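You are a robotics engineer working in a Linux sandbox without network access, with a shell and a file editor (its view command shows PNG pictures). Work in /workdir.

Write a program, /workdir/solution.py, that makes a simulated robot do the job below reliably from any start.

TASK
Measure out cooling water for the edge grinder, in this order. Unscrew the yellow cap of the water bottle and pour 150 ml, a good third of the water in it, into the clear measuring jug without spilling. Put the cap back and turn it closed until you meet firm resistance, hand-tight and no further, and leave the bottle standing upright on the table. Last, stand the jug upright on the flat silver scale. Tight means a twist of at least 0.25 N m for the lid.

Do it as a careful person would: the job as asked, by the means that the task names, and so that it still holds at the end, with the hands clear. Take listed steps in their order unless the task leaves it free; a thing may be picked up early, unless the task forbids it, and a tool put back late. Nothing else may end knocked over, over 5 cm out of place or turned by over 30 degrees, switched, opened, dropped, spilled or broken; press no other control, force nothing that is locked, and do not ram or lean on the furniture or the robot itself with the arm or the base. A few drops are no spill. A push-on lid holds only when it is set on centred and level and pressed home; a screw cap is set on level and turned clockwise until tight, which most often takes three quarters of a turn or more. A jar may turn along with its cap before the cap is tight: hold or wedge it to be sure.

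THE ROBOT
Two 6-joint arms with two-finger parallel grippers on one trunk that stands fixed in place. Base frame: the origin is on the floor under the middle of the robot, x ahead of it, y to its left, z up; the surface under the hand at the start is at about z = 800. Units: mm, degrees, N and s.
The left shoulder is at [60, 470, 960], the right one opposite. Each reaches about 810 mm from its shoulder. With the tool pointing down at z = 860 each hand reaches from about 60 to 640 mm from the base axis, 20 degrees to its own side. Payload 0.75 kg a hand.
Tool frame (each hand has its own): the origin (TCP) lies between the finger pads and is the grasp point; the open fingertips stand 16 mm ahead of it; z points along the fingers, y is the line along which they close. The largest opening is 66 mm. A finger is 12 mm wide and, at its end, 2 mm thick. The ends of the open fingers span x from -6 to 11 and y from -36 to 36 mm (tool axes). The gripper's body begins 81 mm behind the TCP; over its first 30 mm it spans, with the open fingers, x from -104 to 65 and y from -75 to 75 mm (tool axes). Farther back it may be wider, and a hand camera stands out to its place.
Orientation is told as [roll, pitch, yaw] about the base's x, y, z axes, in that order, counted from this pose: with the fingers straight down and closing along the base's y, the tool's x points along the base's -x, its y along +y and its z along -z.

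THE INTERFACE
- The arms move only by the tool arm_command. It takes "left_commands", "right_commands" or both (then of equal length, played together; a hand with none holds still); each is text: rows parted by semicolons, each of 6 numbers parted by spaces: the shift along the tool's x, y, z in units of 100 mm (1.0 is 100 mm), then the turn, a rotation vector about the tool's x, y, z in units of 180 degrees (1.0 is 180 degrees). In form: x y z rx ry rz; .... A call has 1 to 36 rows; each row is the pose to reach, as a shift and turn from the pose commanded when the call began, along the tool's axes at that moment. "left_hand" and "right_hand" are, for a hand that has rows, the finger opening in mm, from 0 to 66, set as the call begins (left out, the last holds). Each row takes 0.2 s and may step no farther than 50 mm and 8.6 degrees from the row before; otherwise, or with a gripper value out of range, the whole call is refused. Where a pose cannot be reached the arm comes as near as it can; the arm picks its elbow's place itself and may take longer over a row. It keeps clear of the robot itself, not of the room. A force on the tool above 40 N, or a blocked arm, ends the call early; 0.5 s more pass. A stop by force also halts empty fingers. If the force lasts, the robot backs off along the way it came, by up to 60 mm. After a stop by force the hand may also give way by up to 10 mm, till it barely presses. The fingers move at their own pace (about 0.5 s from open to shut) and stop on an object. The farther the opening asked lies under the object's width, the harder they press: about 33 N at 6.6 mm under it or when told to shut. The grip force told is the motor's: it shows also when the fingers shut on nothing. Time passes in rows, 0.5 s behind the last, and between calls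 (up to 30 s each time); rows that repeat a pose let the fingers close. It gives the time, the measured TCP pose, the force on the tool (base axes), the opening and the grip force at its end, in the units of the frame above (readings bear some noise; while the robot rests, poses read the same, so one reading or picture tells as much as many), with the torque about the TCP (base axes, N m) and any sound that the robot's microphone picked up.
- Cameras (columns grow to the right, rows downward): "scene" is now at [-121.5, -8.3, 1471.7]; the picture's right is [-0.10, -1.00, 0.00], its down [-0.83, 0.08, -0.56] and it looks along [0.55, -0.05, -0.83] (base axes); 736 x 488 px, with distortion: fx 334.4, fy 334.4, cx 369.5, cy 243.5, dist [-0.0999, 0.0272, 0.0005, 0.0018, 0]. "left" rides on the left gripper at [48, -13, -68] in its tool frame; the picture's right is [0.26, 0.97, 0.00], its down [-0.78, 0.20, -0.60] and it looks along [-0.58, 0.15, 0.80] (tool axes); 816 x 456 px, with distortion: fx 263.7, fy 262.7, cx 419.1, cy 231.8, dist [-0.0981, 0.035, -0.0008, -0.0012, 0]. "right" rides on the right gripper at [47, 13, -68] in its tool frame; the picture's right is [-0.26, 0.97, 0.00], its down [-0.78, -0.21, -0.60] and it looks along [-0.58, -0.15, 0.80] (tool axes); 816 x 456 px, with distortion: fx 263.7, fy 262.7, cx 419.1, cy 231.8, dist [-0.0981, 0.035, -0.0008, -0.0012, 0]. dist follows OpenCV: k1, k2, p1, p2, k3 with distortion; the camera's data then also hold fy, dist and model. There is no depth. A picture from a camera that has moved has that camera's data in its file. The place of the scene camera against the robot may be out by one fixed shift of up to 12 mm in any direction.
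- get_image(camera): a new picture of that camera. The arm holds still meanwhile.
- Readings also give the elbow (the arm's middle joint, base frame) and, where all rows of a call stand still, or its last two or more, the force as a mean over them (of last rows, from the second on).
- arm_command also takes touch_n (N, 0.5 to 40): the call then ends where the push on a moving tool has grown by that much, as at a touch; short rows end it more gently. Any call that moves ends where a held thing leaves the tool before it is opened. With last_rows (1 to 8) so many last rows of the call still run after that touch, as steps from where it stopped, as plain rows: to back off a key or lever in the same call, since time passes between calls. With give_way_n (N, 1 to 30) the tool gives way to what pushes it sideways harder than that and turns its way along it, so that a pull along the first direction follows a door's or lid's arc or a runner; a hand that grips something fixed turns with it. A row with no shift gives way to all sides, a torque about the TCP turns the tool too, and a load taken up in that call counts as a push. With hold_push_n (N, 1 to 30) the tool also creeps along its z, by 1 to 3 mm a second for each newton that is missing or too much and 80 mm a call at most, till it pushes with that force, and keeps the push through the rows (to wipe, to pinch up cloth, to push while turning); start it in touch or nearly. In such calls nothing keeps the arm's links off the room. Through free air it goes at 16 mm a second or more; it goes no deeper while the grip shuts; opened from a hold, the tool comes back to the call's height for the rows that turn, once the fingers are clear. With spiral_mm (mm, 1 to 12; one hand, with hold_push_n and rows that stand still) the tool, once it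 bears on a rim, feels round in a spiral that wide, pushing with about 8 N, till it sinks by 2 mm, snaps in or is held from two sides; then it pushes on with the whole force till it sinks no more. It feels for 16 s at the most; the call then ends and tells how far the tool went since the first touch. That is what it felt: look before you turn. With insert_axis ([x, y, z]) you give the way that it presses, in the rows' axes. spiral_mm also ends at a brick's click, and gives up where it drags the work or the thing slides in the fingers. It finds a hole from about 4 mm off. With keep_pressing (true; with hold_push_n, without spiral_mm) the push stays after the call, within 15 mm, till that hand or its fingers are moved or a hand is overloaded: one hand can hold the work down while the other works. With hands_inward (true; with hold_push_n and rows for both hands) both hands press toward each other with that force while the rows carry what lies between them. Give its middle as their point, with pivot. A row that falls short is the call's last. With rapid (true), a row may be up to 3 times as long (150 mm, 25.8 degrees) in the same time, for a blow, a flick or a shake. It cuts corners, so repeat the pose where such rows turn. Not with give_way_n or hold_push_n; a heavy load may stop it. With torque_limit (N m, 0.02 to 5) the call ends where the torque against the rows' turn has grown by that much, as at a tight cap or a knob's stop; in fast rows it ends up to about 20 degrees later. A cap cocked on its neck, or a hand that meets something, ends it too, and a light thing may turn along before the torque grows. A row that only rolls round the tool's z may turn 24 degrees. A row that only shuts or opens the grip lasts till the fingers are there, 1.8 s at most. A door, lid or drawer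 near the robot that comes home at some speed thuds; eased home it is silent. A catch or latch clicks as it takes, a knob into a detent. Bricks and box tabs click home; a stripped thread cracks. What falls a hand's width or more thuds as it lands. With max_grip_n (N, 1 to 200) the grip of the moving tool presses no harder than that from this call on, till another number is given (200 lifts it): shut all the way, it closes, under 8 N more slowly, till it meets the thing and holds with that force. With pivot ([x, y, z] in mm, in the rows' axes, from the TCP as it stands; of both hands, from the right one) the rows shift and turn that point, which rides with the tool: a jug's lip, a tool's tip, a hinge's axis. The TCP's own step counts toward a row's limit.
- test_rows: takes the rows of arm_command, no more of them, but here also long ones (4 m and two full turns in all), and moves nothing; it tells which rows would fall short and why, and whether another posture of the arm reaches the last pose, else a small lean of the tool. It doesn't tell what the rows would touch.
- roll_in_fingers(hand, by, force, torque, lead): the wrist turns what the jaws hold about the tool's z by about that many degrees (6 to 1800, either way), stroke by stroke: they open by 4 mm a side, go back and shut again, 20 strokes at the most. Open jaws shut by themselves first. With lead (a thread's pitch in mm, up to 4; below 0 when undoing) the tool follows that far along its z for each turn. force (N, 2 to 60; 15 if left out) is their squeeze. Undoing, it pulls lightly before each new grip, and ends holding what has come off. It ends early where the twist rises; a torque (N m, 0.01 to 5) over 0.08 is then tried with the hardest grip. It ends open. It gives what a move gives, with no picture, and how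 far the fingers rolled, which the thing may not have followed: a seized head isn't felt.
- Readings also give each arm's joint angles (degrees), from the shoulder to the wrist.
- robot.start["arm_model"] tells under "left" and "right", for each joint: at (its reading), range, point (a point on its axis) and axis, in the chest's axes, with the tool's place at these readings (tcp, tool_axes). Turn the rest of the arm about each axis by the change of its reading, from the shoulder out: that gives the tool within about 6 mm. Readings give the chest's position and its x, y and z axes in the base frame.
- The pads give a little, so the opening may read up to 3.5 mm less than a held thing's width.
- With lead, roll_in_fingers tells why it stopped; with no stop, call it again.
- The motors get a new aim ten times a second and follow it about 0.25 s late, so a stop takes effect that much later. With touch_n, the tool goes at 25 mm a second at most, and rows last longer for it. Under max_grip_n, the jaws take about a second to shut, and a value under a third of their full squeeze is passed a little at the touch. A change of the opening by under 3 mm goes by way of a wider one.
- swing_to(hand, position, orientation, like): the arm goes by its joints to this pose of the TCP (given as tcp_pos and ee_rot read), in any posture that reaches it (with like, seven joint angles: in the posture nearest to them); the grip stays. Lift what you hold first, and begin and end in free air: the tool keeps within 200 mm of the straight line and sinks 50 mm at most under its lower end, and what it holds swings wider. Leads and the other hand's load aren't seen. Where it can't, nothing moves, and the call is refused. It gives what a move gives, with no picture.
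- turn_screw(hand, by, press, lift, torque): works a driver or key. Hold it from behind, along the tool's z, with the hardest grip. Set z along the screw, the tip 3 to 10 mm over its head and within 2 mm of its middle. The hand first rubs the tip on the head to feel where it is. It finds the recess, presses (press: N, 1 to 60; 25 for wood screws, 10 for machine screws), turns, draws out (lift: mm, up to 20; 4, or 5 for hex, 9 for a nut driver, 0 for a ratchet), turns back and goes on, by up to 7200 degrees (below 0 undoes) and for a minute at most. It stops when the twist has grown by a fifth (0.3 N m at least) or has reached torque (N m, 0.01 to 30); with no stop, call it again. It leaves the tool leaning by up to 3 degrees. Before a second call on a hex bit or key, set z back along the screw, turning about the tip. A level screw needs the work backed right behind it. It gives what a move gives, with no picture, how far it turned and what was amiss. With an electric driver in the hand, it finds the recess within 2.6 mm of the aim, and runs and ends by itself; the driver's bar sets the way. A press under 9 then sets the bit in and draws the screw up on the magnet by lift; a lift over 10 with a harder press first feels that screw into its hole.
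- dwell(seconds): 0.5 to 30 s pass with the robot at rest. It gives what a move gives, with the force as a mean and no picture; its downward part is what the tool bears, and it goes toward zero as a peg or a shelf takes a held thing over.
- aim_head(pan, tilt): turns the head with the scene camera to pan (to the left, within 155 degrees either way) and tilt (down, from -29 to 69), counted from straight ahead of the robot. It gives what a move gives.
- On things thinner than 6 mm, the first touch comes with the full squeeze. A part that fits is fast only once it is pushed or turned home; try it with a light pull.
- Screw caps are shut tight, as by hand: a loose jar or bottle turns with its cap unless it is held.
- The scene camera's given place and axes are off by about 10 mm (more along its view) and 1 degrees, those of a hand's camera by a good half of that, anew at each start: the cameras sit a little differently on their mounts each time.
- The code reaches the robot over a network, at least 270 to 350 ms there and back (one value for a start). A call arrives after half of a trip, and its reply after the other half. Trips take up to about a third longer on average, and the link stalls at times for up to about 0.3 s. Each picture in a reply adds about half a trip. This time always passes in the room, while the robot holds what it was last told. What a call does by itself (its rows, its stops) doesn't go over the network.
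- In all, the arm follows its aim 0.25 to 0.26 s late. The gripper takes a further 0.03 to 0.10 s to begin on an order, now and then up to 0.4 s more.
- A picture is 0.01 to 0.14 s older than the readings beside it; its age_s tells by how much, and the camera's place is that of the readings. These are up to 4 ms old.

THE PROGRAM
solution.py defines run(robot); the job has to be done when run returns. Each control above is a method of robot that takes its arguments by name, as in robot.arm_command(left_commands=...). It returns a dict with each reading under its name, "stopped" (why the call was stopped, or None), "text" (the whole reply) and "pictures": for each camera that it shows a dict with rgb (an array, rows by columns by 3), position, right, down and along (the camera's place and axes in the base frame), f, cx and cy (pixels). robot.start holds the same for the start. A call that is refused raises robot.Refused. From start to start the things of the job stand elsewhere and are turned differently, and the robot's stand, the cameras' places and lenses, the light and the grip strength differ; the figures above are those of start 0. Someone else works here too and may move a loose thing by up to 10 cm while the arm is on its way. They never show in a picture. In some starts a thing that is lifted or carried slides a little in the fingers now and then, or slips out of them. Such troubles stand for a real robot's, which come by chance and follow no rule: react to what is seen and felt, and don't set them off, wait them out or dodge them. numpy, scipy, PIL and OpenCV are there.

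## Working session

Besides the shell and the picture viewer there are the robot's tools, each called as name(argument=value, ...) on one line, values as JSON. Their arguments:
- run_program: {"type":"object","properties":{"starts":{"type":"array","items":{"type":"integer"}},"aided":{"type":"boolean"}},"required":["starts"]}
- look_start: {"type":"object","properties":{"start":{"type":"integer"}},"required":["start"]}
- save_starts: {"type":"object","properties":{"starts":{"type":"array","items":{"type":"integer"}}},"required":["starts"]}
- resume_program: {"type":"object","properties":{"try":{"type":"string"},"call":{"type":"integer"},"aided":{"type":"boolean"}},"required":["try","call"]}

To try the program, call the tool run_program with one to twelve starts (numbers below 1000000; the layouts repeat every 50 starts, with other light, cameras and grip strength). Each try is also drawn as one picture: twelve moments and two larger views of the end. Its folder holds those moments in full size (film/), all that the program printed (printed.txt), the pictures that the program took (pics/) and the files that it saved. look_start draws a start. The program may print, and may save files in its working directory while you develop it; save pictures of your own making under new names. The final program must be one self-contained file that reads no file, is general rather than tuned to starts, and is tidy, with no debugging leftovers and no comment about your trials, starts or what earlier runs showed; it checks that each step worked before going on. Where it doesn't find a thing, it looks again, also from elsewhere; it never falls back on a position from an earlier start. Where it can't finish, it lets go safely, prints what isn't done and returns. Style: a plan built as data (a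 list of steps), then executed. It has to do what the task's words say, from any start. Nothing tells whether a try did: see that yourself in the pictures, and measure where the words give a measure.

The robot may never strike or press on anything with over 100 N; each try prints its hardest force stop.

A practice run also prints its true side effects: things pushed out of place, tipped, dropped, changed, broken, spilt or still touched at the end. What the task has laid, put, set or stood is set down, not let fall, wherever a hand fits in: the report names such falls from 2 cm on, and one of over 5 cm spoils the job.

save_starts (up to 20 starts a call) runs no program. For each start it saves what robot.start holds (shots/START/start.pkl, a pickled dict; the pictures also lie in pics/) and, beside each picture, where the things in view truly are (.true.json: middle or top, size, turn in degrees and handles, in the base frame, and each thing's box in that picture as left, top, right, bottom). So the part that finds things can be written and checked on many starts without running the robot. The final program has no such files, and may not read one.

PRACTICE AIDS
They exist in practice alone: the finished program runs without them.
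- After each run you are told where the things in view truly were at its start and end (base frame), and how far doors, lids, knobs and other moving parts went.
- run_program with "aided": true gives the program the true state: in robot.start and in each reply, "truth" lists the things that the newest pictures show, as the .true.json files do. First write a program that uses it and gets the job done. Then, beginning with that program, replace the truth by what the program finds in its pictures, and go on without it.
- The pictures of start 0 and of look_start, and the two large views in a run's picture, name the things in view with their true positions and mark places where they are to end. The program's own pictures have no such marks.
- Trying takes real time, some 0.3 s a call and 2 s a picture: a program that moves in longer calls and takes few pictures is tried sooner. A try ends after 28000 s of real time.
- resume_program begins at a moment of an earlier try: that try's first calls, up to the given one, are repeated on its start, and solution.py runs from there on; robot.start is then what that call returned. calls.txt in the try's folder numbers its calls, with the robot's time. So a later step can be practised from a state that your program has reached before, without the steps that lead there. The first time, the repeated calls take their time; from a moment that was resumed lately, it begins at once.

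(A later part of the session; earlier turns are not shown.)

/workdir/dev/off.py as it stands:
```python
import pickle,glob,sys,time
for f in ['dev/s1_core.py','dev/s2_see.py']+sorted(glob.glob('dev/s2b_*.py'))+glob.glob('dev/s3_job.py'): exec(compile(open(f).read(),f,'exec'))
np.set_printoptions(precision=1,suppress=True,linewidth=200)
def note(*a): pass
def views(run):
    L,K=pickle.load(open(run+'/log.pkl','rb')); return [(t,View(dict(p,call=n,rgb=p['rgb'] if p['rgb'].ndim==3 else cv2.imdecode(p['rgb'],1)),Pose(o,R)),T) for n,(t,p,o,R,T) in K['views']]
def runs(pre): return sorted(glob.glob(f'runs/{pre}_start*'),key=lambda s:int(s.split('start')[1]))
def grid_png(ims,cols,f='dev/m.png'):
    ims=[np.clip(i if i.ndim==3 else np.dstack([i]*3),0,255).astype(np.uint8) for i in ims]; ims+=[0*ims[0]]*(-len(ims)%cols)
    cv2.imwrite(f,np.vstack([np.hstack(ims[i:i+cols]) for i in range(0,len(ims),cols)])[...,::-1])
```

```bash
cd /workdir && sed -n 420,873p dev/s3_job.py
```

```text
    height_spread = 0.01 if job.cap_hold else 5  # the bare ring's height shows poorly; it is known from the cap's
    weights = np.diag(1 / np.square([30, 30, height_spread]))
    total = weights @ job.neck_shift
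    for height, roll in stops:
        job.right.sweep(over_bottle(job, MOUTH + height, roll, aside))
        view = job.right.look()
        seen = fit_yellow(view, job.neck, job.yellow, [7, 7, 2], least=0.35)
        if not seen:
            raise Trouble("the bottle's neck is not to be seen")
        sight = unit(seen @ (job.yellow[:, 1].mean() * UP) - view.pose.p)
        across = (np.eye(3) - 0.98 * np.outer(sight, sight)) / 0.5 ** 2
        weights, total = weights + across, total + across @ (seen.p - job.bottle.p)
        job.neck_shift = np.linalg.solve(weights, total)
        note('neck shift', seen.p - job.bottle.p, job.neck_shift, 'axis', job.neck.R[:, 2] * 57.3)


def grip_cap(job, roll):
    arm = job.right
    arm.grip(CAP_OPENING)
    sight_neck(job, [(45, 0), (32, roll)], 15)
    arm.move(over_bottle(job, MOUTH + 28, roll), mm=6)
    arm.move(over_bottle(job, CAP_GRASP, roll), mm=4)
    arm.settle(over_bottle(job, CAP_GRASP, roll))
    arm.grip(0)
    tell(arm, 'cap')
    if not holds_cap(arm):
        raise Trouble("the fingers missed the cap")


def regrip_cap(job, roll):
    arm = job.right
    arm.grip(46)
    arm.screw(roll - arm.roll)
    seen = fit_yellow(arm.look(), job.neck, RING_AND_CAP, [3, 3, 0.5])
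    if not seen:
        raise Trouble("the cap is not to be seen on the bottle")
    job.neck_shift = at_height(seen.p - job.bottle.p, job.neck_shift[2])
    arm.settle(over_bottle(job, CAP_GRASP, roll))
    arm.grip(0)
    if not holds_cap(arm):
        raise Trouble("the fingers missed the cap")


def unscrew_cap(job):
    arm = job.right
    if job.cap_hold:
        return
    present_bottle(job)
    grip_cap(job, STROKE)
    for _ in range(4):
        arm.screw(-20, THREAD_PITCH, degrees=3)
        arm.screw(20 - 2 * STROKE, THREAD_PITCH)
        seat, before = arm.target, job.bottle.inverse() @ arm.pose.p
        tell(arm, 'unscrewed'); note('seat', job.neck.inverse() @ arm.pose.p)
        arm.draw_back(15, mm=2)
        if holds_cap(arm) and (job.bottle.inverse() @ arm.pose.p)[2] > before[2] + 8:
            job.cap_hold = CAP_IN_HAND
            arm.draw_back(35)
            note_cap(job, arm.look()); truth('lid')
            job.rest(arm)
            return
        arm.grip(46)
        arm.move(seat, mm=3)
        regrip_cap(job, STROKE)
    raise Trouble("the cap does not come off")


def note_cap(job, view):
    """See how the cap sits in the right fingers now."""
    seen = holds_cap(job.right) and fit_yellow(view.seen_from(job.right.mount), job.cap_hold, CAP, [4, 0.5, 4])
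    if not seen:
        raise Trouble("the cap is not to be seen in the fingers")
    job.cap_hold = seen


def cap_on_neck(job):
    """Where the held cap's edge is, counted from its place on the closed bottle."""
    return job.right.pose @ job.cap_hold @ CAP_EDGE - job.neck @ CAP_EDGE


def set_cap_on(job):
    """Line the held cap up with the ring on the bottle's neck, and lower it until it sits on the thread."""
    arm = job.right

    def cap_at(place):
        pose = over_bottle(job, CAP_GRASP, -STROKE)
        return pose.shifted(job.neck @ CAP_EDGE + place - pose @ job.cap_hold @ CAP_EDGE)

    sight_neck(job, [(42, 0), (32, -STROKE)], 35)
    arm.move(cap_at(28 * UP), mm=6)
    for aside in [np.zeros(3), *(1.5 * toward(np.arange(55.0, 720, 144)))]:
        note_cap(job, arm.look())
        arm.move(cap_at(aside + 20 * UP), mm=4)
        arm.settle(arm.target, mm=0.6)
        for height in (16.5, 13):
            arm.sink(aside + height * UP - cap_on_neck(job))
        note('above', cap_on_neck(job)); arm.look(); truth('water bottle', 'lid')
        arm.sink(-12 * UP)
        note('on', cap_on_neck(job)); tell(arm); tell(job.left); arm.look(); truth('water bottle', 'lid')
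        if cap_on_neck(job)[2] < (ON_THREAD + ON_MOUTH) / 2:
            job.cap_hold = None
            return
        arm.draw_back(22, mm=4)
    raise Trouble("the cap does not go onto the neck")


def twist(job):
    """The torque between cap and bottle, as both wrists feel it."""
    return (job.right.moment[2] - job.left.moment[2]) / 2


def tighten_cap(job):
    """Turn the cap on in small steps, until it resists firmly or the fingers slip on it."""
    arm, twists = job.right, []
    while len(twists) < 110:
        if arm.roll > STROKE:
            regrip_cap(job, -60)
        arm.screw(4 if twists and twists[-1] > 0.15 else 8, THREAD_PITCH, degrees=4)
        twists.append(twist(job))
        note('twist', arm.roll, arm.joints[5] - arm.goal[5], arm.moment[2], job.left.moment[2], (job.neck.inverse() @ arm.pose.p))
        if len(twists) >= 4 and min(twists[-4:]) > LEAST_TWIST or min(twists[-2:]) > LEAST_TWIST and twists[-1] > FIRM_TWIST:
            return
    raise Trouble("the cap does not get tight")


def close_bottle(job):
    """Screw the cap on. One that is on the neck from a try that went wrong is first taken off again."""
    arm = job.right
    unscrew_cap(job)
    present_bottle(job)
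    set_cap_on(job)
    arm.screw(0.75 * THREAD_TURN, THREAD_PITCH)
    tighten_cap(job)
    arm.grip(CAP_OPENING)
    arm.draw_back(50)
    seen = fit_yellow(arm.look(), job.neck, RING_AND_CAP, [4, 4, 2], least=0.5); truth('water bottle', 'lid')
    job.rest(arm)
    if not seen:
        raise Trouble("the cap is not to be seen sitting level on the bottle")


# ---------------------------------------------------------------- pouring

WAITING_TILT, BRIM_TILT, POURING_TILT = 64.0, 76.0, 85.1


def pouring_way(job):
    """The bottle's pose over the jug as a function of its tilt, from the side that leaves the most room."""
    def way(heading, side, height):
        def bottle_at(tilt):
            axes = about_z(heading) @ turn([-side * tilt, 0, 0])
            back = np.interp(tilt, [0, 45, 60], [155, 45, 22])
            above = np.interp(tilt, [0, 45, 60, 68, 85], [165, 130, 62, 42, 28])
            lip = rim + (height + above) * UP - back * toward(heading + 90 * side)
            return Pose(lip - axes @ [0, side * MOUTH_RADIUS, MOUTH], axes)
        return bottle_at

    options, rim = [], job.jug.p + JUG_HEIGHT * UP
    to_jug = (rim - job.left.shoulder)[:2]
    load, around = placed(BOTTLE_BALLS, job.bottle_hold), job.obstacles(job.left, bottle=None, other=None)
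    for side, veer, height in product((1, -1), range(-45, 46, 15), (0, 12, 25)):
        bottle_at = way(heading_of(to_jug) - side * np.degrees(np.arcsin(135 / norm(to_jug))) + veer, side, height)
        poses = [job.holding(bottle_at(tilt)) for tilt in (0, 15, 30, 45, 55, 62, 68, 76, 88)]
        spare = room(job.left, poses, around, job.left.width, load)
        strain = max(job.left.strain(pose, FULL_WEIGHT) for pose in poses)
        options.append((min(spare, 14) - 0.1 * abs(veer) - 0.15 * height - 12 * strain + 2 * side, spare, bottle_at))
        options[-1][2].dbg = side, veer, height, round(strain, 2)
    _, spare, bottle_at = max(options, key=lambda option: option[0])
    note('pour way', bottle_at.dbg, spare)
    if spare < 3:
        raise Trouble("there is no room to pour")
    return bottle_at


def tilt_bottle(job, bottle_at, start, end, degrees):
    tilts = np.linspace(start, end, int(abs(end - start) / degrees) + 2)[1:]
    job.left.follow([job.holding(bottle_at(tilt)) for tilt in tilts])


def bottle_tilt(job):
    return angle_between(UP, job.bottle.R[:, 2])


def bring_mouth_over_jug(job, bottle_at):
    """Tilt the bottle, short of pouring. Gives whether it is still well held and the jug still under its mouth."""
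    for start, end, degrees in ((0, 45, 2.5), (45, WAITING_TILT, 1.5)):
        tilt_bottle(job, bottle_at, start, end, degrees)
        if not (note_hold(job) and check_jug(job)):
            return False
    return True


def let_water_run(job, bottle_at):
    """Tilt the bottle as far as leaves the rest of its water standing level with the lip, and let it run out."""
    arm, tilt = job.left, POURING_TILT - 1
    tilt_bottle(job, bottle_at, WAITING_TILT, BRIM_TILT, 1)
    arm.load = FULL_WEIGHT - NEWTON_PER_ML * WANTED_ML / 2
    tilt_bottle(job, bottle_at, BRIM_TILT, tilt, 0.3)
    note_hold(job)
    held = 0
    for _ in range(8):
        missing = POURING_TILT - bottle_tilt(job)
        if missing > 0.15:
            tilt_bottle(job, bottle_at, tilt, tilt + 0.9 * missing, 0.3)
            tilt, held = tilt + 0.9 * missing, 0
        elif held < 2:
            arm.wait(3.5)
            held += 1
        note('tilt', tilt, bottle_tilt(job), angle_between(UP, -arm.pose.R[:, 0]))
    job.tilt_reached = bottle_tilt(job)
    note_hold(job); note('TILT', job.tilt_reached, bottle_tilt(job), angle_between(UP, -arm.pose.R[:, 0])); job.look(); truth('water bottle')


def check_water(job):
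    check_jug(job)
    views = chain([job.look(2)], views_of(job, job.right, job.jug.p + JUG_HEIGHT * UP))
    if not any(water_shows(view, job.jug) for view in views):
        raise Trouble("no water is to be seen in the jug")
    job.rest(job.right)


def pour_water(job):
    for _ in range(5):
        if job.tilt_reached > POURING_TILT - 0.3:
            return
        take_bottle(job)
        check_jug(job)
        bottle_at = pouring_way(job)
        carry_bottle(job, bottle_at(0))
        try:
            if job.hold_is_good and bring_mouth_over_jug(job, bottle_at):
                let_water_run(job, bottle_at)
        finally:
            if holds_bottle(job.left):
                tilt_bottle(job, bottle_at, bottle_tilt(job), 0, 2.5)
    raise Trouble("the bottle could not be tilted over the jug")


# ---------------------------------------------------------------- the jug

RIM_OPENING, JUG_LIFT, JUG_WEIGHT = 40.0, 28.0, 3.1
JUG_DIPS = (75, 60, 50, 42, 35)
JUG_SWING = np.array([8.0, -3.5, 0.0])  # how the pinch shifts the jug's base: ahead of the fingers, and across them


def backward(pose):
    return toward(heading_of(pose.R[:, 1]) + 90)


def raised(pose, height):
    """A pinching hand's pose higher up, and a little way back so that the arm need not stretch more."""
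    return pose.shifted(height * (UP + 0.25 * backward(pose)))


def aloof(pose):
    """A pose of the hand well clear of the jug, from which it can come straight to the given one."""
    return pose.shifted(60 * (UP + backward(pose)))


class Leg:
    """One carry of the jug, pinched by its wall: the hand's poses from coming in to having left."""

    def __init__(self, arm, jug, place, dip, side, veer, end_veer):
        def pinch(base, veer):
            heading = about_z(heading_of(base - arm.shoulder) + 5 * side + veer)
            return Pose(base + heading @ [np.interp(dip, [40, 90], [19, 0]), 53 * side, JUG_HEIGHT - 20],
                        heading @ turn([-4 * side, 0, 0]) @ tool_axes(0, dip))

        self.arm, self.take = arm, pinch(jug.p, veer)
        self.hold = self.take.inverse() @ jug.shifted(about_z(heading_of(self.take.R[:, 1]) - 90) @ (JUG_SWING * [1, side, 1]))
        self.put = pinch(place, end_veer)
        self.put = self.put.shifted(place - (self.put @ self.hold).p)
        self.from_handle = abs(heading_of(jug.inverse() @ self.take.p))
        top = max(jug.p[2], place[2]) + JUG_LIFT
        self.eased = arm.eased(self.take, JUG_WEIGHT)
        self.lifted, self.over = raised(self.eased, top - jug.p[2]), raised(self.put, top - place[2])
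        self.before, self.after = raised(self.take, 60), raised(self.put, 60)
        stretch = max(0, 58 - arm.solve(self.take)[2]) + 0.3 * max(0, 58 - arm.solve(self.put)[2])
        self.merit = 0.5 * dip - 0.1 * (abs(veer) + abs(end_veer)) - stretch - 20 * arm.strain(self.take, JUG_WEIGHT)
        self.dbg = arm.name, dip, side, veer, end_veer, place

    def balls(self):
        """The room that the arm and the jug take up on their way."""
        carried = [self.take, self.eased, self.lifted, *self.lifted.line_to(self.over, 35, 20), self.put]
        return np.vstack([taken_up(self.arm, [self.before, self.after], RIM_OPENING),
                          taken_up(self.arm, carried, RIM_OPENING, placed(JUG_BALLS[::2], self.hold))])


def possible_legs(job, arm, jug, place, end_veers, **instead):
    """The ways in which an arm can carry the jug to a place, the best first."""
    legs = [Leg(arm, jug, place, *choice) for choice in product(JUG_DIPS, (1, -1), range(-60, 61, 12), end_veers)]
    around = job.obstacles(arm, jug=None, other=None, **instead)
    for leg in sorted(legs, key=lambda leg: -leg.merit):
        slide = leg.eased.p - leg.take.p
        if (45 < leg.from_handle < 130
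                and (norm(slide) < 5 or job.from_scale(jug.p + slide) > JUG_BASE + 10)
                and all(arm.slack(pose, elbow=32) > 0 for pose in (leg.take, leg.before))
                and all(arm.slack(pose) > 0 for pose in (leg.put, leg.after, aloof(leg.before), aloof(leg.after)))
                and gap(arm.balls(arm.solve(leg.take), RIM_OPENING), placed(HANDLE_BALLS, jug)) > 8
                and gap(leg.balls(), around) > 10):
            yield leg


def plan_legs(job, **instead):
    """The carries that bring the jug onto the scale: one if a hand reaches that far, else two by way of the table."""
    pan = job.scale @ PAN

    def onto_pan(jug, arms):
        legs = (next(possible_legs(job, arm, jug, pan + short * unit(at_height(arm.shoulder - pan, 0)), (0, 25, -25), **instead), None)
                for short in (0, 20) for arm in arms)
        return max(filter(None, legs), key=lambda leg: leg.merit - 0.4 * norm((leg.put @ leg.hold).p - pan), default=None)

    direct = onto_pan(job.jug, job.arms)
    if direct:
        return [direct]
    for place in job.free_places(JUG_BASE, at_height(pan, TABLE) + [-40, 170, 0])[:8]:
        for arm in job.arms:
            for first in islice(possible_legs(job, arm, job.jug, place, (0, 30, -30), **instead), 6):
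                second = onto_pan(first.put @ first.hold, [job.right])
                if second:
                    return [first, second]
    return []


def holds_jug(arm):
    return 0.8 < arm.width < 20


def set_jug_down(job, put):
    arm = job.leg.arm
    set_down(arm, put)
    arm.look(); truth('measuring jug')
    job.jug, job.leg = put @ job.leg.hold, None
    arm.grip(RIM_OPENING)
    above = raised(put, 60)
    arm.move(above, aloof(above), mm=8)
    job.rest(arm)


def carry_jug(job, leg):
    """Carry the jug one leg, unless it is no longer where the leg begins."""
    arm = leg.arm
    note('leg', leg.dbg)
    arm.sweep(aloof(leg.before), RIM_OPENING)
    arm.move(leg.before, mm=10)
    if not jug_is_at(job.jug, [job.look(2), arm.look()]):
        arm.move(aloof(leg.before))
        job.rest(arm)
        return
    arm.move(leg.take, mm=6)
    arm.grip(0)
    tell(arm, 'pinch'); arm.look(); truth('measuring jug')
    if not holds_jug(arm):
        raise Trouble("the fingers missed the jug's wall")
    job.leg, arm.load = leg, JUG_WEIGHT
    arm.move(raised(leg.eased, 4), leg.lifted, mm=4)
    tell(arm, 'lifted')
    arm.move(leg.over, mm=10, degrees=3)
    tell(arm, 'over'); arm.look(); truth('measuring jug')
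    set_jug_down(job, leg.put)


def stand_jug(job):
    check_jug(job)
    for leeway in (20, 20, 30, 35, 35):
        if job.jug.p[2] < TABLE + 5:
            scene = job.look()
            job.scale, job.stand = find_scale(scene) or job.scale, find_bottle(job, [scene]) or job.stand
        elif norm(job.jug.p - job.scale @ PAN) < leeway:
            return
        legs = plan_legs(job)
        if not legs:
            raise Trouble("no hand can bring the jug to the scale")
        carry_jug(job, legs[0])
        job.jug = look_for_jug(job, job.jug.p, job.look(2)); truth('measuring jug')
    raise Trouble("the jug did not get onto the scale")


# ---------------------------------------------------------------- the plan

def withdraw(job, arm, opening=None):
    """Open a hand where it is, and take it straight up and away."""
    arm.load = 0.0
    if opening:
        arm.grip(opening)
    if arm.target.p[2] < 1150:
        arm.move(arm.target.shifted(max(45, 1085 - arm.target.p[2]) * UP), mm=8)
    job.rest(arm)


def recover(job):
    """After trouble: find out what is still held, put the jug down, and bring free hands out of the way."""
    leg = job.leg
    if leg:
        put, over = min((leg.take, leg.lifted), (leg.put, leg.over), key=lambda end: norm(end[0].p - leg.arm.pose.p))
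        if holds_jug(leg.arm):
            leg.arm.move(over, mm=8, degrees=3)
            set_jug_down(job, put)
        else:
            job.jug, job.leg = Pose(at_height(leg.arm.pose.p, put.p[2]), leg.arm.pose.R) @ leg.hold, None
    if not holds_cap(job.right):
        job.cap_hold = None
    withdraw(job, job.right, None if job.cap_hold else 46)
    if not (job.bottle_hold and holds_bottle(job.left)):
        job.bottle_hold = None
        withdraw(job, job.left, OPEN if abs(job.left.pose.R[2, 2]) < 0.3 else RIM_OPENING)


def let_go(job):
    """Put down what is still held: the bottle, and the cap on a free place of the table."""
    if job.bottle_hold:
        set_bottle_down(job)
    if job.cap_hold:
        arm, around = job.right, job.obstacles(job.right)
        poses = (Pose(place + 16 * UP, tool_axes(heading_of(place - arm.shoulder), 90)) for place in job.free_places(40, RESTS["right"].p))
        pose = next((pose for pose in poses if room(arm, [pose, pose.shifted(200 * UP)], around) > 15), None)
        if pose:
            arm.sweep(pose.shifted(250 * UP))
            arm.move(pose.shifted(25 * UP), mm=12)
            arm.move(pose, mm=3)
            withdraw(job, arm, CAP_OPENING)


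PLAN = [
    ("find the things", find_things),
    ("take the bottle", take_bottle),
    ("unscrew the cap", unscrew_cap),
    ("pour 150 ml into the jug", pour_water),
    ("screw the cap back on", close_bottle),
    ("stand the bottle on the table", stand_bottle),
    ("see that the water is in the jug", check_water),
    ("stand the jug on the scale", stand_jug),
]


def attempt(job, *steps):
    """Do steps in turn. Gives whether they all worked."""
    try:
        for step in steps:
            step(job)
    except (Trouble, job.robot.Refused) as trouble:
        print(f"Trouble: {trouble}."); note('TROUBLE', trouble)
        job.look(); job.left.look(); job.right.look(); truth('water bottle', 'lid', 'measuring jug')
        return False
    return True


def run(robot):
    job = Job(robot)
    for number, (_, step) in enumerate(PLAN):
        if not (attempt(job, step) or attempt(job, recover, step) or attempt(job, recover, step)):
            attempt(job, recover, let_go)
            print("Not done: " + "; ".join(name for name, _ in PLAN[number:]) + ".")
            return
```

```bash
cd /workdir && cat dev/devtail.py dev/x21.py dev/t56.py dev/resume.py dev/sum.sh dev/ed.py; grep -n "def set_cap_on" -A45 dev/v017/s3_job.py
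```

```text
# ---- dev
import pickle, time
np.set_printoptions(precision=1,suppress=True,linewidth=200)
TRUTH={}; LOG=[]; STATE={}
def note(*a): print('[%d %.0f]'%(len(LOG),STATE.get('clock',0)),*[round(float(x),2) if isinstance(x,(float,np.floating)) else x for x in a],file=NOTES,flush=True)
NOTES=open('n.txt','w')
class Spy:
    def __init__(s,r):
        s._r=r; s.start=r.start; s.Refused=r.Refused; STATE.update({k:v for k,v in r.start.items() if k.startswith(('left_','right_','clock'))})
        for t in r.start.get('truth',[]): TRUTH[t['name']]=t
    def __getattr__(s,n):
        def f(**kw):
            r=getattr(s._r,n)(**kw); STATE.update({k:v for k,v in r.items() if k.startswith(('left_','right_','clock'))})
            tr=[t for t in r.get('truth',[]) if 'squa' not in t['name']]
            for t in tr: TRUTH[t['name']]=t
            LOG.append(dict(name=n,kw=kw,text=r['text'],stopped=r['stopped'],state=dict(STATE),truth=tr))
            ex=[l for l in r['text'].split('\n') if not l.startswith(('left_','right_','chest','head','clock','taken','stops so far')) and 'joints allow' not in l]
            if ex: note('   >',n,ex)
            return r
        return f
def tell(a,tag=''):
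    g=a.forward(a.goal); note(tag,a.name,a.pose.p,'err',a.pose.p-g.p,turn_vector(a.pose.R@g.R.T),'q',a.joints.round(),'F',a.force,a.readings[a.name+'_moment'],'w',a.width,a.readings[a.name+'_finger_force'])
def truth(*names):
    for n in names:
        if n in TRUTH: note('  TRUE',*[v if k in('name','centre','yaw','tilt','foot_top_z') else (k,v) for k,v in TRUTH[n].items() if k not in('size','handles')])
KEEP={}
def keep(k,v): KEEP.setdefault(k,[]).append((len(LOG),v))
def _enc(x):
    if isinstance(x,Pose): return ('P',x.p,x.R)
    return x
def _dec(x): return Pose(x[1],x[2]) if isinstance(x,tuple) and x and isinstance(x[0],str) and x[0]=='P' else x
def _dump(job): return [{k:_enc(v) for k,v in o.__dict__.items() if k not in('robot','readings','left','right','arms') and not callable(v) and not isinstance(v,Arm)} for o in[job]+job.arms]
if 'PLAN' in globals():
    def _wrap(n,f):
        def g(job):
            if 'RESUME' in globals() and RESUME:
                import base64
                for o,d in zip([job]+job.arms,pickle.loads(base64.b64decode(RESUME.pop()))): o.__dict__.update({k:_dec(v) for k,v in d.items()})
            keep('job',(f.__name__,pickle.dumps(_dump(job)))); note('==',n); return f(job)
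        return g
    if 'FROM' in globals(): PLAN=PLAN[[f.__name__ for n,f in PLAN].index(FROM):]
    if globals().get('UPTO'): PLAN=PLAN[:[f.__name__ for n,f in PLAN].index(UPTO)+1]
    PLAN=[(n,_wrap(n,globals()[f.__name__])) for n,f in PLAN]
    _look=Arm.look
    def _l(a):
        v=_look(a); keep('views',(a.name,dict(v.picture,rgb=cv2.imencode('.png',v.rgb)[1],tool=(a.pose.p,a.pose.R),width=a.width,clock=STATE['clock']),v.pose.p,v.pose.R,dict(TRUTH))); return v
    Arm.look=_l
    _slook=Job.look
    def _s(j,pictures=1):
        v=_slook(j,pictures); keep('views',('scene',dict(v.picture,rgb=cv2.imencode('.png',v.rgb.round().astype(np.uint8))[1]),v.pose.p,v.pose.R,dict(TRUTH))); return v
    Job.look=_s
_run=globals().get('main') or run
def run(robot):
    t=time.process_time()
    try: _run(Spy(robot))
    finally: pickle.dump((LOG,KEEP),open('log.pkl','wb')); print('cpu',round(time.process_time()-t))

def set_cap_on(job):
    """Line the held cap up with the ring on the bottle's neck, and lower it until it sits on the thread."""
    arm = job.right

    def cap_at(place):
        pose = over_bottle(job, CAP_GRASP, -STROKE)
        return pose.shifted(job.neck @ CAP_EDGE + place - pose @ job.cap_hold @ CAP_EDGE)

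    sight_neck(job, [(42, 0), (32, -STROKE)], 35)
    arm.move(cap_at(28 * UP), mm=6)
    for k,aside in enumerate([np.zeros(3),*(1.3*toward(np.arange(58.,360,90))),np.zeros(3), *(1.5 * toward(np.arange(55.0, 720, 144)))]):
        note_cap(job, arm.look())
        arm.move(cap_at(aside + 20 * UP), mm=4)
        arm.settle(arm.target, mm=0.6)
        for height in (16.5, 13):
            arm.sink(aside + height * UP - cap_on_neck(job))
        note('above', cap_on_neck(job)); arm.look(); truth('water bottle', 'lid')
        arm.sink(-12 * UP)
        note('on', cap_on_neck(job)); tell(arm); tell(job.left); arm.look(); truth('water bottle', 'lid')
        if k>4 and cap_on_neck(job)[2] < (ON_THREAD + ON_MOUTH) / 2:
            job.cap_hold = None
            return
        arm.draw_back(22, mm=4)
    raise Trouble("the cap does not go onto the neck")



_sj=stand_jug; FLAG=[]
def stand_jug(job):
    if not FLAG:
        FLAG.append(2)
        if norm(job.jug.p[:2]-[529,67])<22: job.arms=[job.right]
    else: job.arms=[job.left,job.right]
    _sj(job)
import re,glob,sys,numpy as np
num=lambda s: np.array([float(x) for x in re.findall(r'-?\d+\.?\d*',s)])
for r in sorted(glob.glob(f'runs/{sys.argv[1]}*')):
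    L=open(r+'/n.txt').read().split('\n'); print(r); n=0
    for i,l in enumerate(L):
        if 'TROUBLE' in l: print('  T')
        m=re.search(r'\] (above|on) \[([^]]*)\]',l)
        if m:
            B,C=[num(next(x for x in L[i:] if k in x).split(k)[1]) for k in('TRUE water bottle','TRUE lid')]; e=num(m.group(2)); n+=1
            if n<=2*int(sys.argv[2]): print('  %4.1f %4.1f %4.1f true %2d %2d %3d t%d/%d'%(*e,*(C-B)[:3],B[4],C[4]),end='\n' if m.group(1)=='on' else ' ->')
# usage: resume.py RUN step [upto] [extra.py] -> builds solution.py, prints the call number to resume at
import pickle,sys,base64,os
run,step=sys.argv[1:3]; upto=sys.argv[3] if len(sys.argv)>3 and sys.argv[3]!='-' else None
L,K=pickle.load(open(f'runs/{run}/log.pkl','rb')); base=len([l for l in open(f'runs/{run}/calls.txt') if l[0].isdigit()])-len(L)
n,d=[(n,d) for n,(s,d) in K['job'] if s==step][0]
open('dev/_r.py','w').write(f"\nFROM={step!r}; UPTO={upto!r}; RESUME=[{base64.b64encode(d)!r}]\n"+(open(sys.argv[4]).read() if len(sys.argv)>4 else ''))
os.system('dev/build.sh dev/_r.py'); print('resume',run,'call',n+base)
#!/bin/bash
for r in /workdir/runs/$1_*; do echo "## $r"; 
echo " label:" $(grep " label " $r/n.txt | tr -d '[]' | awk '{s=sprintf("%d,%d,%d",$4,$6,$8); if((($4-a)^2+($6-b)^2+($8-c)^2>9)||$11<0.5||$12<1.1||NR==1) printf "%s:(%s)%.2f/%.2f ",$1,s,$11,$12; a=$4;b=$6;c=$8}')
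echo " grips:" $(grep -c "grip left" $r/n.txt) $(grep -h -E "TILT|\] on |TROUBLE|  water [0-9]| > " $r/n.txt | cut -c1-130)
echo " twist:" $(grep twist $r/n.txt | tail -5 | awk '{printf "%d:%s/%s ",$4,$6,$7}')
echo " jug:" $(grep -h -E "\] leg" $r/n.txt | cut -d'(' -f2 | cut -d'a' -f1) $(grep -E "\] (pinch|lifted|over) " $r/n.txt | sed 's/.* w //' | cut -d' ' -f1) "tilt" $(grep "TRUE measuring" $r/n.txt | tr -d '[],' | awk '{printf "%s@%d ",$10,$11}')
echo " low yellow:" $(grep " yellow " $r/n.txt | awk '$NF<0.6{printf "%s n%s %s; ",$1,$4,$NF}')
done
def sub(f,a,b,new):
    s=open(f).read(); i=s.index(a); j=s.index(b,i) if b else len(s); open(f,'w').write(s[:i]+new+s[j:])
def rep(f,a,new):
    s=open(f).read(); assert s.count(a)==1,(a,s.count(a)); open(f,'w').write(s.replace(a,new))
C,S,F,J='dev/s1_core.py','dev/s2_see.py','dev/s2b_find.py','dev/s3_job.py'
490:def set_cap_on(job):
491-    """Line the held cap up with the ring on the bottle's neck, and lower it until it sits on the thread."""
492-    arm = job.right
493-
494-    def cap_at(height, aside):
495-        pose = over_bottle(job, CAP_GRASP, -STROKE)
496-        return pose.shifted(job.neck @ (CAP_EDGE + height * UP) + aside - pose @ job.cap_hold @ CAP_EDGE)
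497-
498-    sight_neck(job, [(42, 0), (32, -STROKE)], 35)
499-    arm.move(cap_at(28, np.zeros(3)), mm=6)
500-    for aside in [np.zeros(3), *(2.2 * toward(np.array([0.0, 180, 60, 240, 120, 300])))]:
501-        note_cap(job, arm.look())
502-        arm.move(cap_at(15, aside), mm=4)
503-        arm.settle(cap_at(15, aside), mm=0.6)
504-        note('above', cap_on_neck(job)); arm.look(); truth('water bottle', 'lid')
505-        arm.move(arm.target @ Pose([0, 0, 15]), mm=1.5)
506-        note('on', cap_on_neck(job)); tell(arm); tell(job.left); arm.look(); truth('water bottle', 'lid')
507-        if cap_on_neck(job)[2] < (ON_THREAD + ON_MOUTH) / 2:
508-            job.cap_hold = None
509-            return
510-        arm.draw_back(18, mm=4)
511-    raise Trouble("the cap does not go onto the neck")
512-
513-
514-def twist(job):
515-    """The torque between cap and bottle, as both wrists feel it."""
516-    return (job.right.moment[2] - job.left.moment[2]) / 2
517-
518-
519-def tighten_cap(job):
520-    """Turn the cap on in small steps, until it resists firmly or the fingers slip on it."""
521-    arm, twists = job.right, []
522-    while len(twists) < 110:
523-        if arm.roll > STROKE:
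524-            regrip_cap(job, -60)
525-        arm.screw(4 if twists and twists[-1] > 0.15 else 8, THREAD_PITCH, degrees=4)
526-        twists.append(twist(job))
527-        note('twist', arm.roll, arm.joints[5] - arm.goal[5], arm.moment[2], job.left.moment[2], (job.neck.inverse() @ arm.pose.p))
528-        if len(twists) >= 4 and min(twists[-4:]) > LEAST_TWIST or min(twists[-2:]) > LEAST_TWIST and twists[-1] > FIRM_TWIST:
529-            return
530-    raise Trouble("the cap does not get tight")
531-
532-
533-def close_bottle(job):
534-    """Screw the cap on. One that is on the neck from a try that went wrong is first taken off again."""
535-    arm = job.right
```

```bash
cd /workdir && for p in 014 015 016 017 018 021; do python3 dev/t56.py $p 7; done 2>&1 | cut -c1-110
```

```text
runs/014_start0
  T
   0.7  1.5 12.0 true -2  1 110 t1/1 ->   0.8  0.1  8.4 true -3 -2 106 t2/2
  -1.1  0.9 15.1 true -4  1 113 t1/1 ->  -1.3  0.5 14.3 true -3 -1 113 t1/2
   1.1  0.1 12.6 true -1 -1 111 t1/1 ->   0.6 -0.4  8.1 true -3 -3 106 t2/2
   1.2  2.3 14.4 true -1  2 113 t1/1 ->   0.7  2.1 14.4 true -2  0 113 t1/2
  -1.4  1.4 14.8 true -3  0 113 t1/1 ->   0.2 -0.2  8.5 true -3 -2 107 t2/2
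  -4.3  0.8 15.0 true -6  0 113 t1/1 ->  -4.4  0.7 14.6 true -6 -2 112 t1/2
  -4.4  1.4 20.1 true -5 -3 118 t2/1 ->  -4.2 -0.2 19.5 true -6 -5 119 t2/3
  T
  T
  T
  T
runs/014_start16
   0.5  0.3 14.1 true -2  1 111 t1/1 ->   1.1  0.5  9.8 true -2  0 107 t1/1
  -1.5  0.3 16.2 true -4  1 113 t1/2 ->  -1.4 -0.1 15.8 true -4 -1 113 t1/2
   0.7 -0.2 12.6 true -2  1 109 t1/1 ->   0.8 -0.1  9.4 true -2 -1 106 t1/1
  -0.2  1.3 14.3 true -2  2 111 t1/1 ->   0.2  1.3  9.0 true -2  0 107 t1/1
  -1.1  1.4 16.4 true -3  2 113 t1/1 ->  -1.4  1.1 16.1 true -4  0 112 t1/2
  -2.2  0.4 16.2 true -4  0 113 t0/1 ->  -2.1 -0.5 15.6 true -4 -2 113 t1/3
  -1.7 -1.0 16.1 true -4 -2 113 t1/1 ->  -1.8 -1.5 15.5 true -3 -3 112 t1/3
  T
  T
  T
  T
runs/014_start18
   0.7  0.8 13.9 true  0 -1 110 t1/0 ->   1.5  0.6 10.5 true -2 -3 107 t2/2
  -1.2  0.4 16.2 true -3 -2 113 t2/1 ->  -1.2 -0.8 16.2 true -3 -4 113 t2/3
   1.0  1.3 10.2 true -1 -1 106 t1/1 ->   1.0  0.5  9.9 true -1 -2 106 t1/2
   0.4  1.9 12.8 true -2 -1 110 t1/1 ->   1.2  1.0 10.0 true -2 -3 106 t2/2
  -1.6  2.3 16.7 true -3  0 113 t1/0 ->  -1.9  1.4 16.3 true -3 -2 113 t1/2
  -2.0 -0.5 16.4 true -3 -3 113 t1/1 ->  -2.1 -1.4 16.2 true -4 -5 113 t2/3
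  -1.6 -0.9 16.1 true -2 -4 113 t1/1 ->  -1.7 -2.1 15.8 true -3 -7 112 t1/4
  T
  T
  T
  T
runs/014_start3
  T
  T
  T
runs/014_start9
   1.2  0.5 14.5 true -1  0 115 t0/1 ->   1.0  0.2  6.5 true -1  0 107 t1/1
   0.8 -0.2 14.3 true -1  0 114 t1/1 ->   0.8 -0.1  6.6 true -2 -1 106 t1/1
   1.1  0.0 13.9 true -1  0 114 t1/1 ->   0.9 -0.2  6.8 true -1 -1 107 t1/1
   1.1  1.6 13.9 true -1  3 114 t1/1 ->   0.6  0.7  6.7 true -2  0 106 t1/1
   0.7  3.7 14.2 true -1  4 114 t1/1 ->  -0.3  3.2 13.7 true -2  2 114 t1/2
  -1.2  0.2 13.7 true -4  0 113 t1/1 ->  -1.9 -0.7 13.1 true -5 -2 113 t1/2
  -0.2  0.3 10.3 true -3  0 110 t1/0 ->   1.1 -0.4  6.7 true -3 -2 106 t2/2
  T
  T
  T
  T
runs/015_start0
   0.1 -0.6 14.5 true -1  0 118 t0/0 ->   0.1 -0.3  3.2 true -1 -1 106 t1/1
runs/015_start11
   0.1 -0.5 14.6 true -1  0 118 t0/1 ->   0.2 -0.5  3.1 true -1 -1 107 t1/1
runs/015_start16
   0.1 -0.0 12.7 true -2  3 116 t1/3 ->   0.4  0.0  2.6 true -2  2 106 t1/1
runs/015_start18
  T
  -0.1  0.0 14.9 true  1 -1 119 t0/1 ->   0.4  0.2  2.9 true  0 -1 107 t1/0
runs/015_start3
   0.6 -0.2 14.8 true -1 -1 117 t0/0 ->   1.0 -0.8  3.9 true -1 -2 106 t1/1
runs/016_start1
  T
  T
  T
runs/016_start12
   0.2 -0.3 16.6 true  0  0 122 t0/0 ->  -0.3 -0.0  1.0 true  0  0 106 t0/0
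runs/016_start13
   0.3 -0.3 15.7 true  2  0 120 t0/1 ->  -0.6 -1.0  5.5 true  0 -1 110 t0/0
runs/016_start17
  T
  T
  T
runs/016_start19
   0.2  0.1 15.3 true -1  0 120 t0/1 ->   0.1  0.5  2.3 true -2  0 107 t1/1
runs/016_start2
  T
  T
  T
runs/016_start4
  T
  T
  T
  T
runs/016_start8
  T
  T
  T
runs/017_start1
   0.4  0.6 14.7 true  0  4 116 t2/1 ->   0.7 -0.5  5.3 true  0  2 107 t1/1
runs/017_start15
   0.2 -0.6 13.3 true  0  0 118 t0/0 ->   0.7  0.1  1.9 true  0  0 106 t0/0
runs/017_start17
   0.1  0.3 15.2 true  1 -3 120 t2/1 ->   0.5  1.2  2.3 true  1 -4 107 t2/2
runs/017_start2
  -0.1  0.0 14.3 true  1 -1 118 t0/0 ->  -0.1 -0.4  3.1 true  0 -1 107 t0/0
runs/017_start4
  -0.2  0.3 15.3 true  0  0 117 t1/1 ->   0.5  1.0  5.4 true -1  0 106 t1/1
runs/017_start8
   0.4  0.3 14.7 true  1  1 118 t1/1 ->   0.6  0.3  2.8 true -1  0 106 t0/0
runs/018_start20
   0.2 -0.2 14.6 true  1  2 117 t1/1 ->  -0.2 -0.8  4.0 true  0  2 106 t1/1
runs/018_start21
   0.7 -0.5 13.9 true  1  1 117 t1/1 ->   0.1 -0.3  3.1 true  0  1 106 t1/0
runs/018_start22
  -0.2  0.1 15.1 true  1 -1 117 t1/1 ->   0.0 -0.5  3.8 true  1 -2 106 t1/1
  T
  T
  T
runs/018_start23
  -0.3  0.4 14.9 true -1  0 119 t0/1 ->  -0.8 -0.5  8.9 true -2 -1 113 t0/1
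   1.1 -1.9 14.4 true  1 -2 119 t0/1 ->   1.7 -0.4  9.0 true  1 -1 113 t0/1
  -2.6 -0.1 14.4 true -3  1 119 t0/1 ->  -2.4 -1.0  9.0 true -3 -1 113 t0/1
   0.2  1.6 13.0 true  0  2 116 t0/1 ->   1.4  2.1  9.2 true  0  2 113 t0/1
  -1.7 -2.5 14.4 true -2 -3 118 t0/1 ->  -1.2 -2.3  9.1 true -2 -3 113 t0/1
  -1.3  2.5 14.3 true -2  2 118 t0/1 ->  -1.5  1.1  8.8 true -3  1 113 t0/1
   0.4 -1.8 15.1 true  0 -1 119 t0/1 ->   0.1 -2.9  9.1 true -1 -4 113 t0/1
  T
runs/018_start24
  -0.0  0.3 14.5 true  0  0 114 t0/2 ->   0.3  0.2  8.2 true -1 -1 107 t0/0
   2.4  0.1 14.5 true  3  1 117 t1/1 ->   2.3 -0.2 11.1 true  2 -1 113 t0/0
  -2.2  0.1 13.7 true -2  0 115 t1/1 ->  -2.7 -1.9 11.2 true -3 -2 112 t0/1
   1.4  1.7 14.5 true  2  2 116 t1/1 ->   0.7  0.9  9.6 true  0  1 111 t0/1
  -1.3 -1.6 15.2 true -1  0 116 t1/1 ->  -1.6 -1.7 11.4 true -2 -2 113 t1/0
  -1.1  2.7 15.0 true -1  3 117 t1/0 ->  -0.6  0.1  5.0 true  0  0 106 t0/0
runs/018_start25
   0.4  0.1 14.9 true  0  0 118 t0/0 ->   0.2 -0.5  8.2 true -1 -1 111 t0/1
   2.5  0.6 13.0 true  3  0 116 t0/1 ->   2.3 -0.8 10.3 true  1 -2 113 t0/1
  -2.0 -1.3 13.4 true -2 -2 116 t0/0 ->  -2.4 -1.6 10.4 true -2 -3 113 t0/2
   0.9  2.3 14.7 true  1  1 118 t0/0 ->   0.5  0.5  4.2 true  0  0 107 t0/0
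runs/018_start26
  -0.1  0.7 14.5 true -1  0 120 t0/1 ->   0.1  0.1  1.1 true -1  0 106 t0/0
  T
runs/018_start27
  -0.3  0.7 15.0 true  0  2 116 t1/1 ->   0.2  0.2  4.7 true  0  1 107 t0/1
runs/021_start13
  -0.5 -0.5 12.4 true  0 -1 117 t1/1 ->  -1.3 -0.4  9.2 true  0 -1 113 t1/1
   1.1  0.6 10.1 true  2  1 115 t1/1 ->   1.0  0.8  8.4 true  2  0 113 t1/1
  -1.1  0.3 14.0 true  0  0 119 t1/1 ->  -1.1  0.1  8.6 true  0  0 113 t1/1
  -0.1 -1.8 12.4 true  1 -2 117 t1/1 ->  -0.2 -1.1 12.7 true  1 -3 117 t1/0
   0.8 -1.7 13.0 true  1 -2 117 t2/0 ->   0.3 -0.3 12.3 true  2 -2 116 t2/0
   0.3 -0.5 12.6 true  1  0 117 t2/0 ->   0.4 -0.3 12.2 true  2 -1 117 t2/0
   1.2  1.8 11.5 true  3  1 116 t3/0 ->   1.2  2.0 11.8 true  3  0 116 t2/0
  T
runs/021_start20
   0.5  0.6 12.2 true  0  3 115 t1/1 ->   0.5  0.6  3.4 true  0  2 107 t1/1
   1.3  1.6 14.6 true  1  4 118 t1/1 ->   1.6  1.4 10.1 true  1  3 113 t0/2
  -1.2  0.3 13.5 true -2  2 116 t1/1 ->  -0.8  1.2  9.7 true -2  2 112 t0/1
  -0.3 -1.1 12.0 true -1  0 115 t1/1 ->  -0.2 -1.2 10.1 true  0 -1 113 t0/1
   1.0 -0.8 11.6 true  0  0 114 t1/1 ->   0.5 -1.1  9.9 true  0 -1 113 t1/1
  -0.3  0.0 13.0 true -1  1 116 t1/1 ->  -1.1 -1.5  9.6 true -1  0 113 t1/1
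   1.3  2.1 16.6 true  0  4 119 t2/1 ->   0.1  0.8  3.3 true  0  2 107 t1/1
runs/021_start22
  -0.2 -0.5 13.2 true  0  0 116 t0/1 ->  -0.4  0.2  3.7 true  0  0 107 t0/0
   0.6  0.8 15.3 true  1  2 118 t1/1 ->  -0.3  0.9  3.9 true  0  1 106 t1/1
  -0.8  1.4 12.6 true  0  2 116 t1/1 ->  -0.6  1.3  3.6 true  0  1 107 t1/1
  -0.6 -2.0 14.6 true  0 -1 117 t1/1 ->  -0.7 -1.5 11.0 true -1 -2 114 t1/1
   1.5 -0.4 13.2 true  1  0 116 t1/1 ->   1.7 -0.7 10.7 true  2 -1 113 t0/1
   0.2 -1.1 12.7 true  1 -2 115 t1/1 ->  -0.0 -1.2 10.6 true  1 -2 113 t1/1
   1.5  1.2 13.2 true  2  1 117 t1/1 ->   1.9  0.5 10.7 true  2 -1 113 t1/1
  T
  T
  T
runs/021_start23
   0.7 -0.4 14.0 true  0  2 116 t1/1 ->   0.1  0.4  3.7 true  0  2 106 t1/1
   0.6  0.8 10.4 true  0  3 113 t1/1 ->  -0.0  1.1  3.2 true  0  2 106 t1/1
  -1.2  0.6 13.5 true  0  2 117 t2/1 ->  -0.0  1.4  3.0 true  0  2 106 t1/1
  -0.5 -0.5 13.4 true  0  1 117 t2/1 ->  -0.9 -0.1  9.4 true  0  1 113 t1/1
   0.8 -1.5 13.6 true  1 -1 116 t2/0 ->  -0.1 -0.0 13.0 true  0  0 116 t2/0
   0.4  0.4 12.6 true  1  1 116 t2/1 ->  -0.7  2.3 12.4 true  0  0 116 t2/1
   1.3  1.2 12.2 true  2  1 116 t3/1 ->   0.8  2.7 12.0 true  1  2 116 t3/1
  T
runs/021_start24
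   0.4  0.1 13.2 true  0  0 116 t0/0 ->   0.3  0.3  3.5 true -1  0 106 t0/0
   0.3  0.8 13.5 true  0  1 117 t0/1 ->   0.4  1.0  5.4 true  0  1 108 t0/1
  -1.3  0.6 14.4 true -2  0 117 t0/1 ->  -0.2  0.2  3.4 true -1  0 107 t0/0
  -1.7 -1.0 12.9 true -3  0 116 t0/1 ->  -1.8 -1.0 10.1 true -2 -1 113 t0/1
   1.6 -1.0 13.7 true  1 -1 117 t0/1 ->   1.3 -1.0 10.1 true  1 -1 113 t0/2
  -0.0 -0.9 12.5 true -1 -1 115 t0/1 ->   0.5 -0.7  3.6 true -1  0 106 t1/1
runs/021_start26
   0.6 -1.0 13.5 true  1  0 115 t0/0 ->  -0.0 -0.1  5.0 true  0  0 107 t0/0
   1.1  1.3 13.1 true  1  2 115 t0/0 ->   1.1  1.2 11.4 true  0  0 113 t1/0
  -1.2  0.6 12.4 true -1  0 114 t0/1 ->  -0.2  0.0  5.1 true -1 -1 106 t1/1
  -0.7 -0.7 13.3 true  0 -1 115 t0/0 ->  -0.1  0.2  5.1 true -1  0 106 t0/0
   0.8 -0.4 13.2 true  1  0 114 t0/1 ->  -0.0 -0.8  5.4 true  0  0 107 t0/0
  -0.4 -0.5 13.7 true -1  0 115 t0/1 ->  -0.3  0.2  5.3 true  0  0 107 t0/1
```

```bash
cd /workdir && python3 dev/disp.py 021; cat dev/t33.py; cat dev/disp.py
```

```text
exec(open('dev/off.py').read())
def pick(run,calls,cam=None): return [v for t,v,T in views('runs/'+run) if v.picture['call'] in calls and cam in(None,t)]
def fit(im): 
    o=np.zeros((488,816,3),np.uint8); o[:im.shape[0],:im.shape[1]]=im; return o
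if __name__=='__main__':
    ims=[]
    for a in sys.argv[1:]:
        r,c=a.split(':'); ims+=[fit(v.rgb) for v in pick(r,[int(x) for x in c.split(',')])]
    grid_png(ims,2)
exec(open('dev/off.py').read())
ims=[]
for pre in sys.argv[1:]:
  for r in runs(pre):
    L,K=pickle.load(open(r+'/log.pkl','rb'))
    if K['job'][-1][1][0]!='stand_jug': continue
    V=views(r); j=pickle.loads(K['job'][-1][1][1])[0]; sc=Pose(*j['scale'][1:])
    v=[v for t,v,T in V if t=='scene'][-1]
    g=Grid((-112,-45),(-62,45),0.5); P=g.points(0); px=v.project(sc@P).astype(np.float32)
    im=cv2.remap(v.rgb,px[...,0],px[...,1],cv2.INTER_CUBIC)[::-1,::-1]; im=(im*(240/im.max())).astype(np.uint8)
    cv2.putText(im,r[5:],(2,14),0,0.5,(255,255,0),1); ims.append(im)
grid_png(ims,min(6,len(ims)))
```

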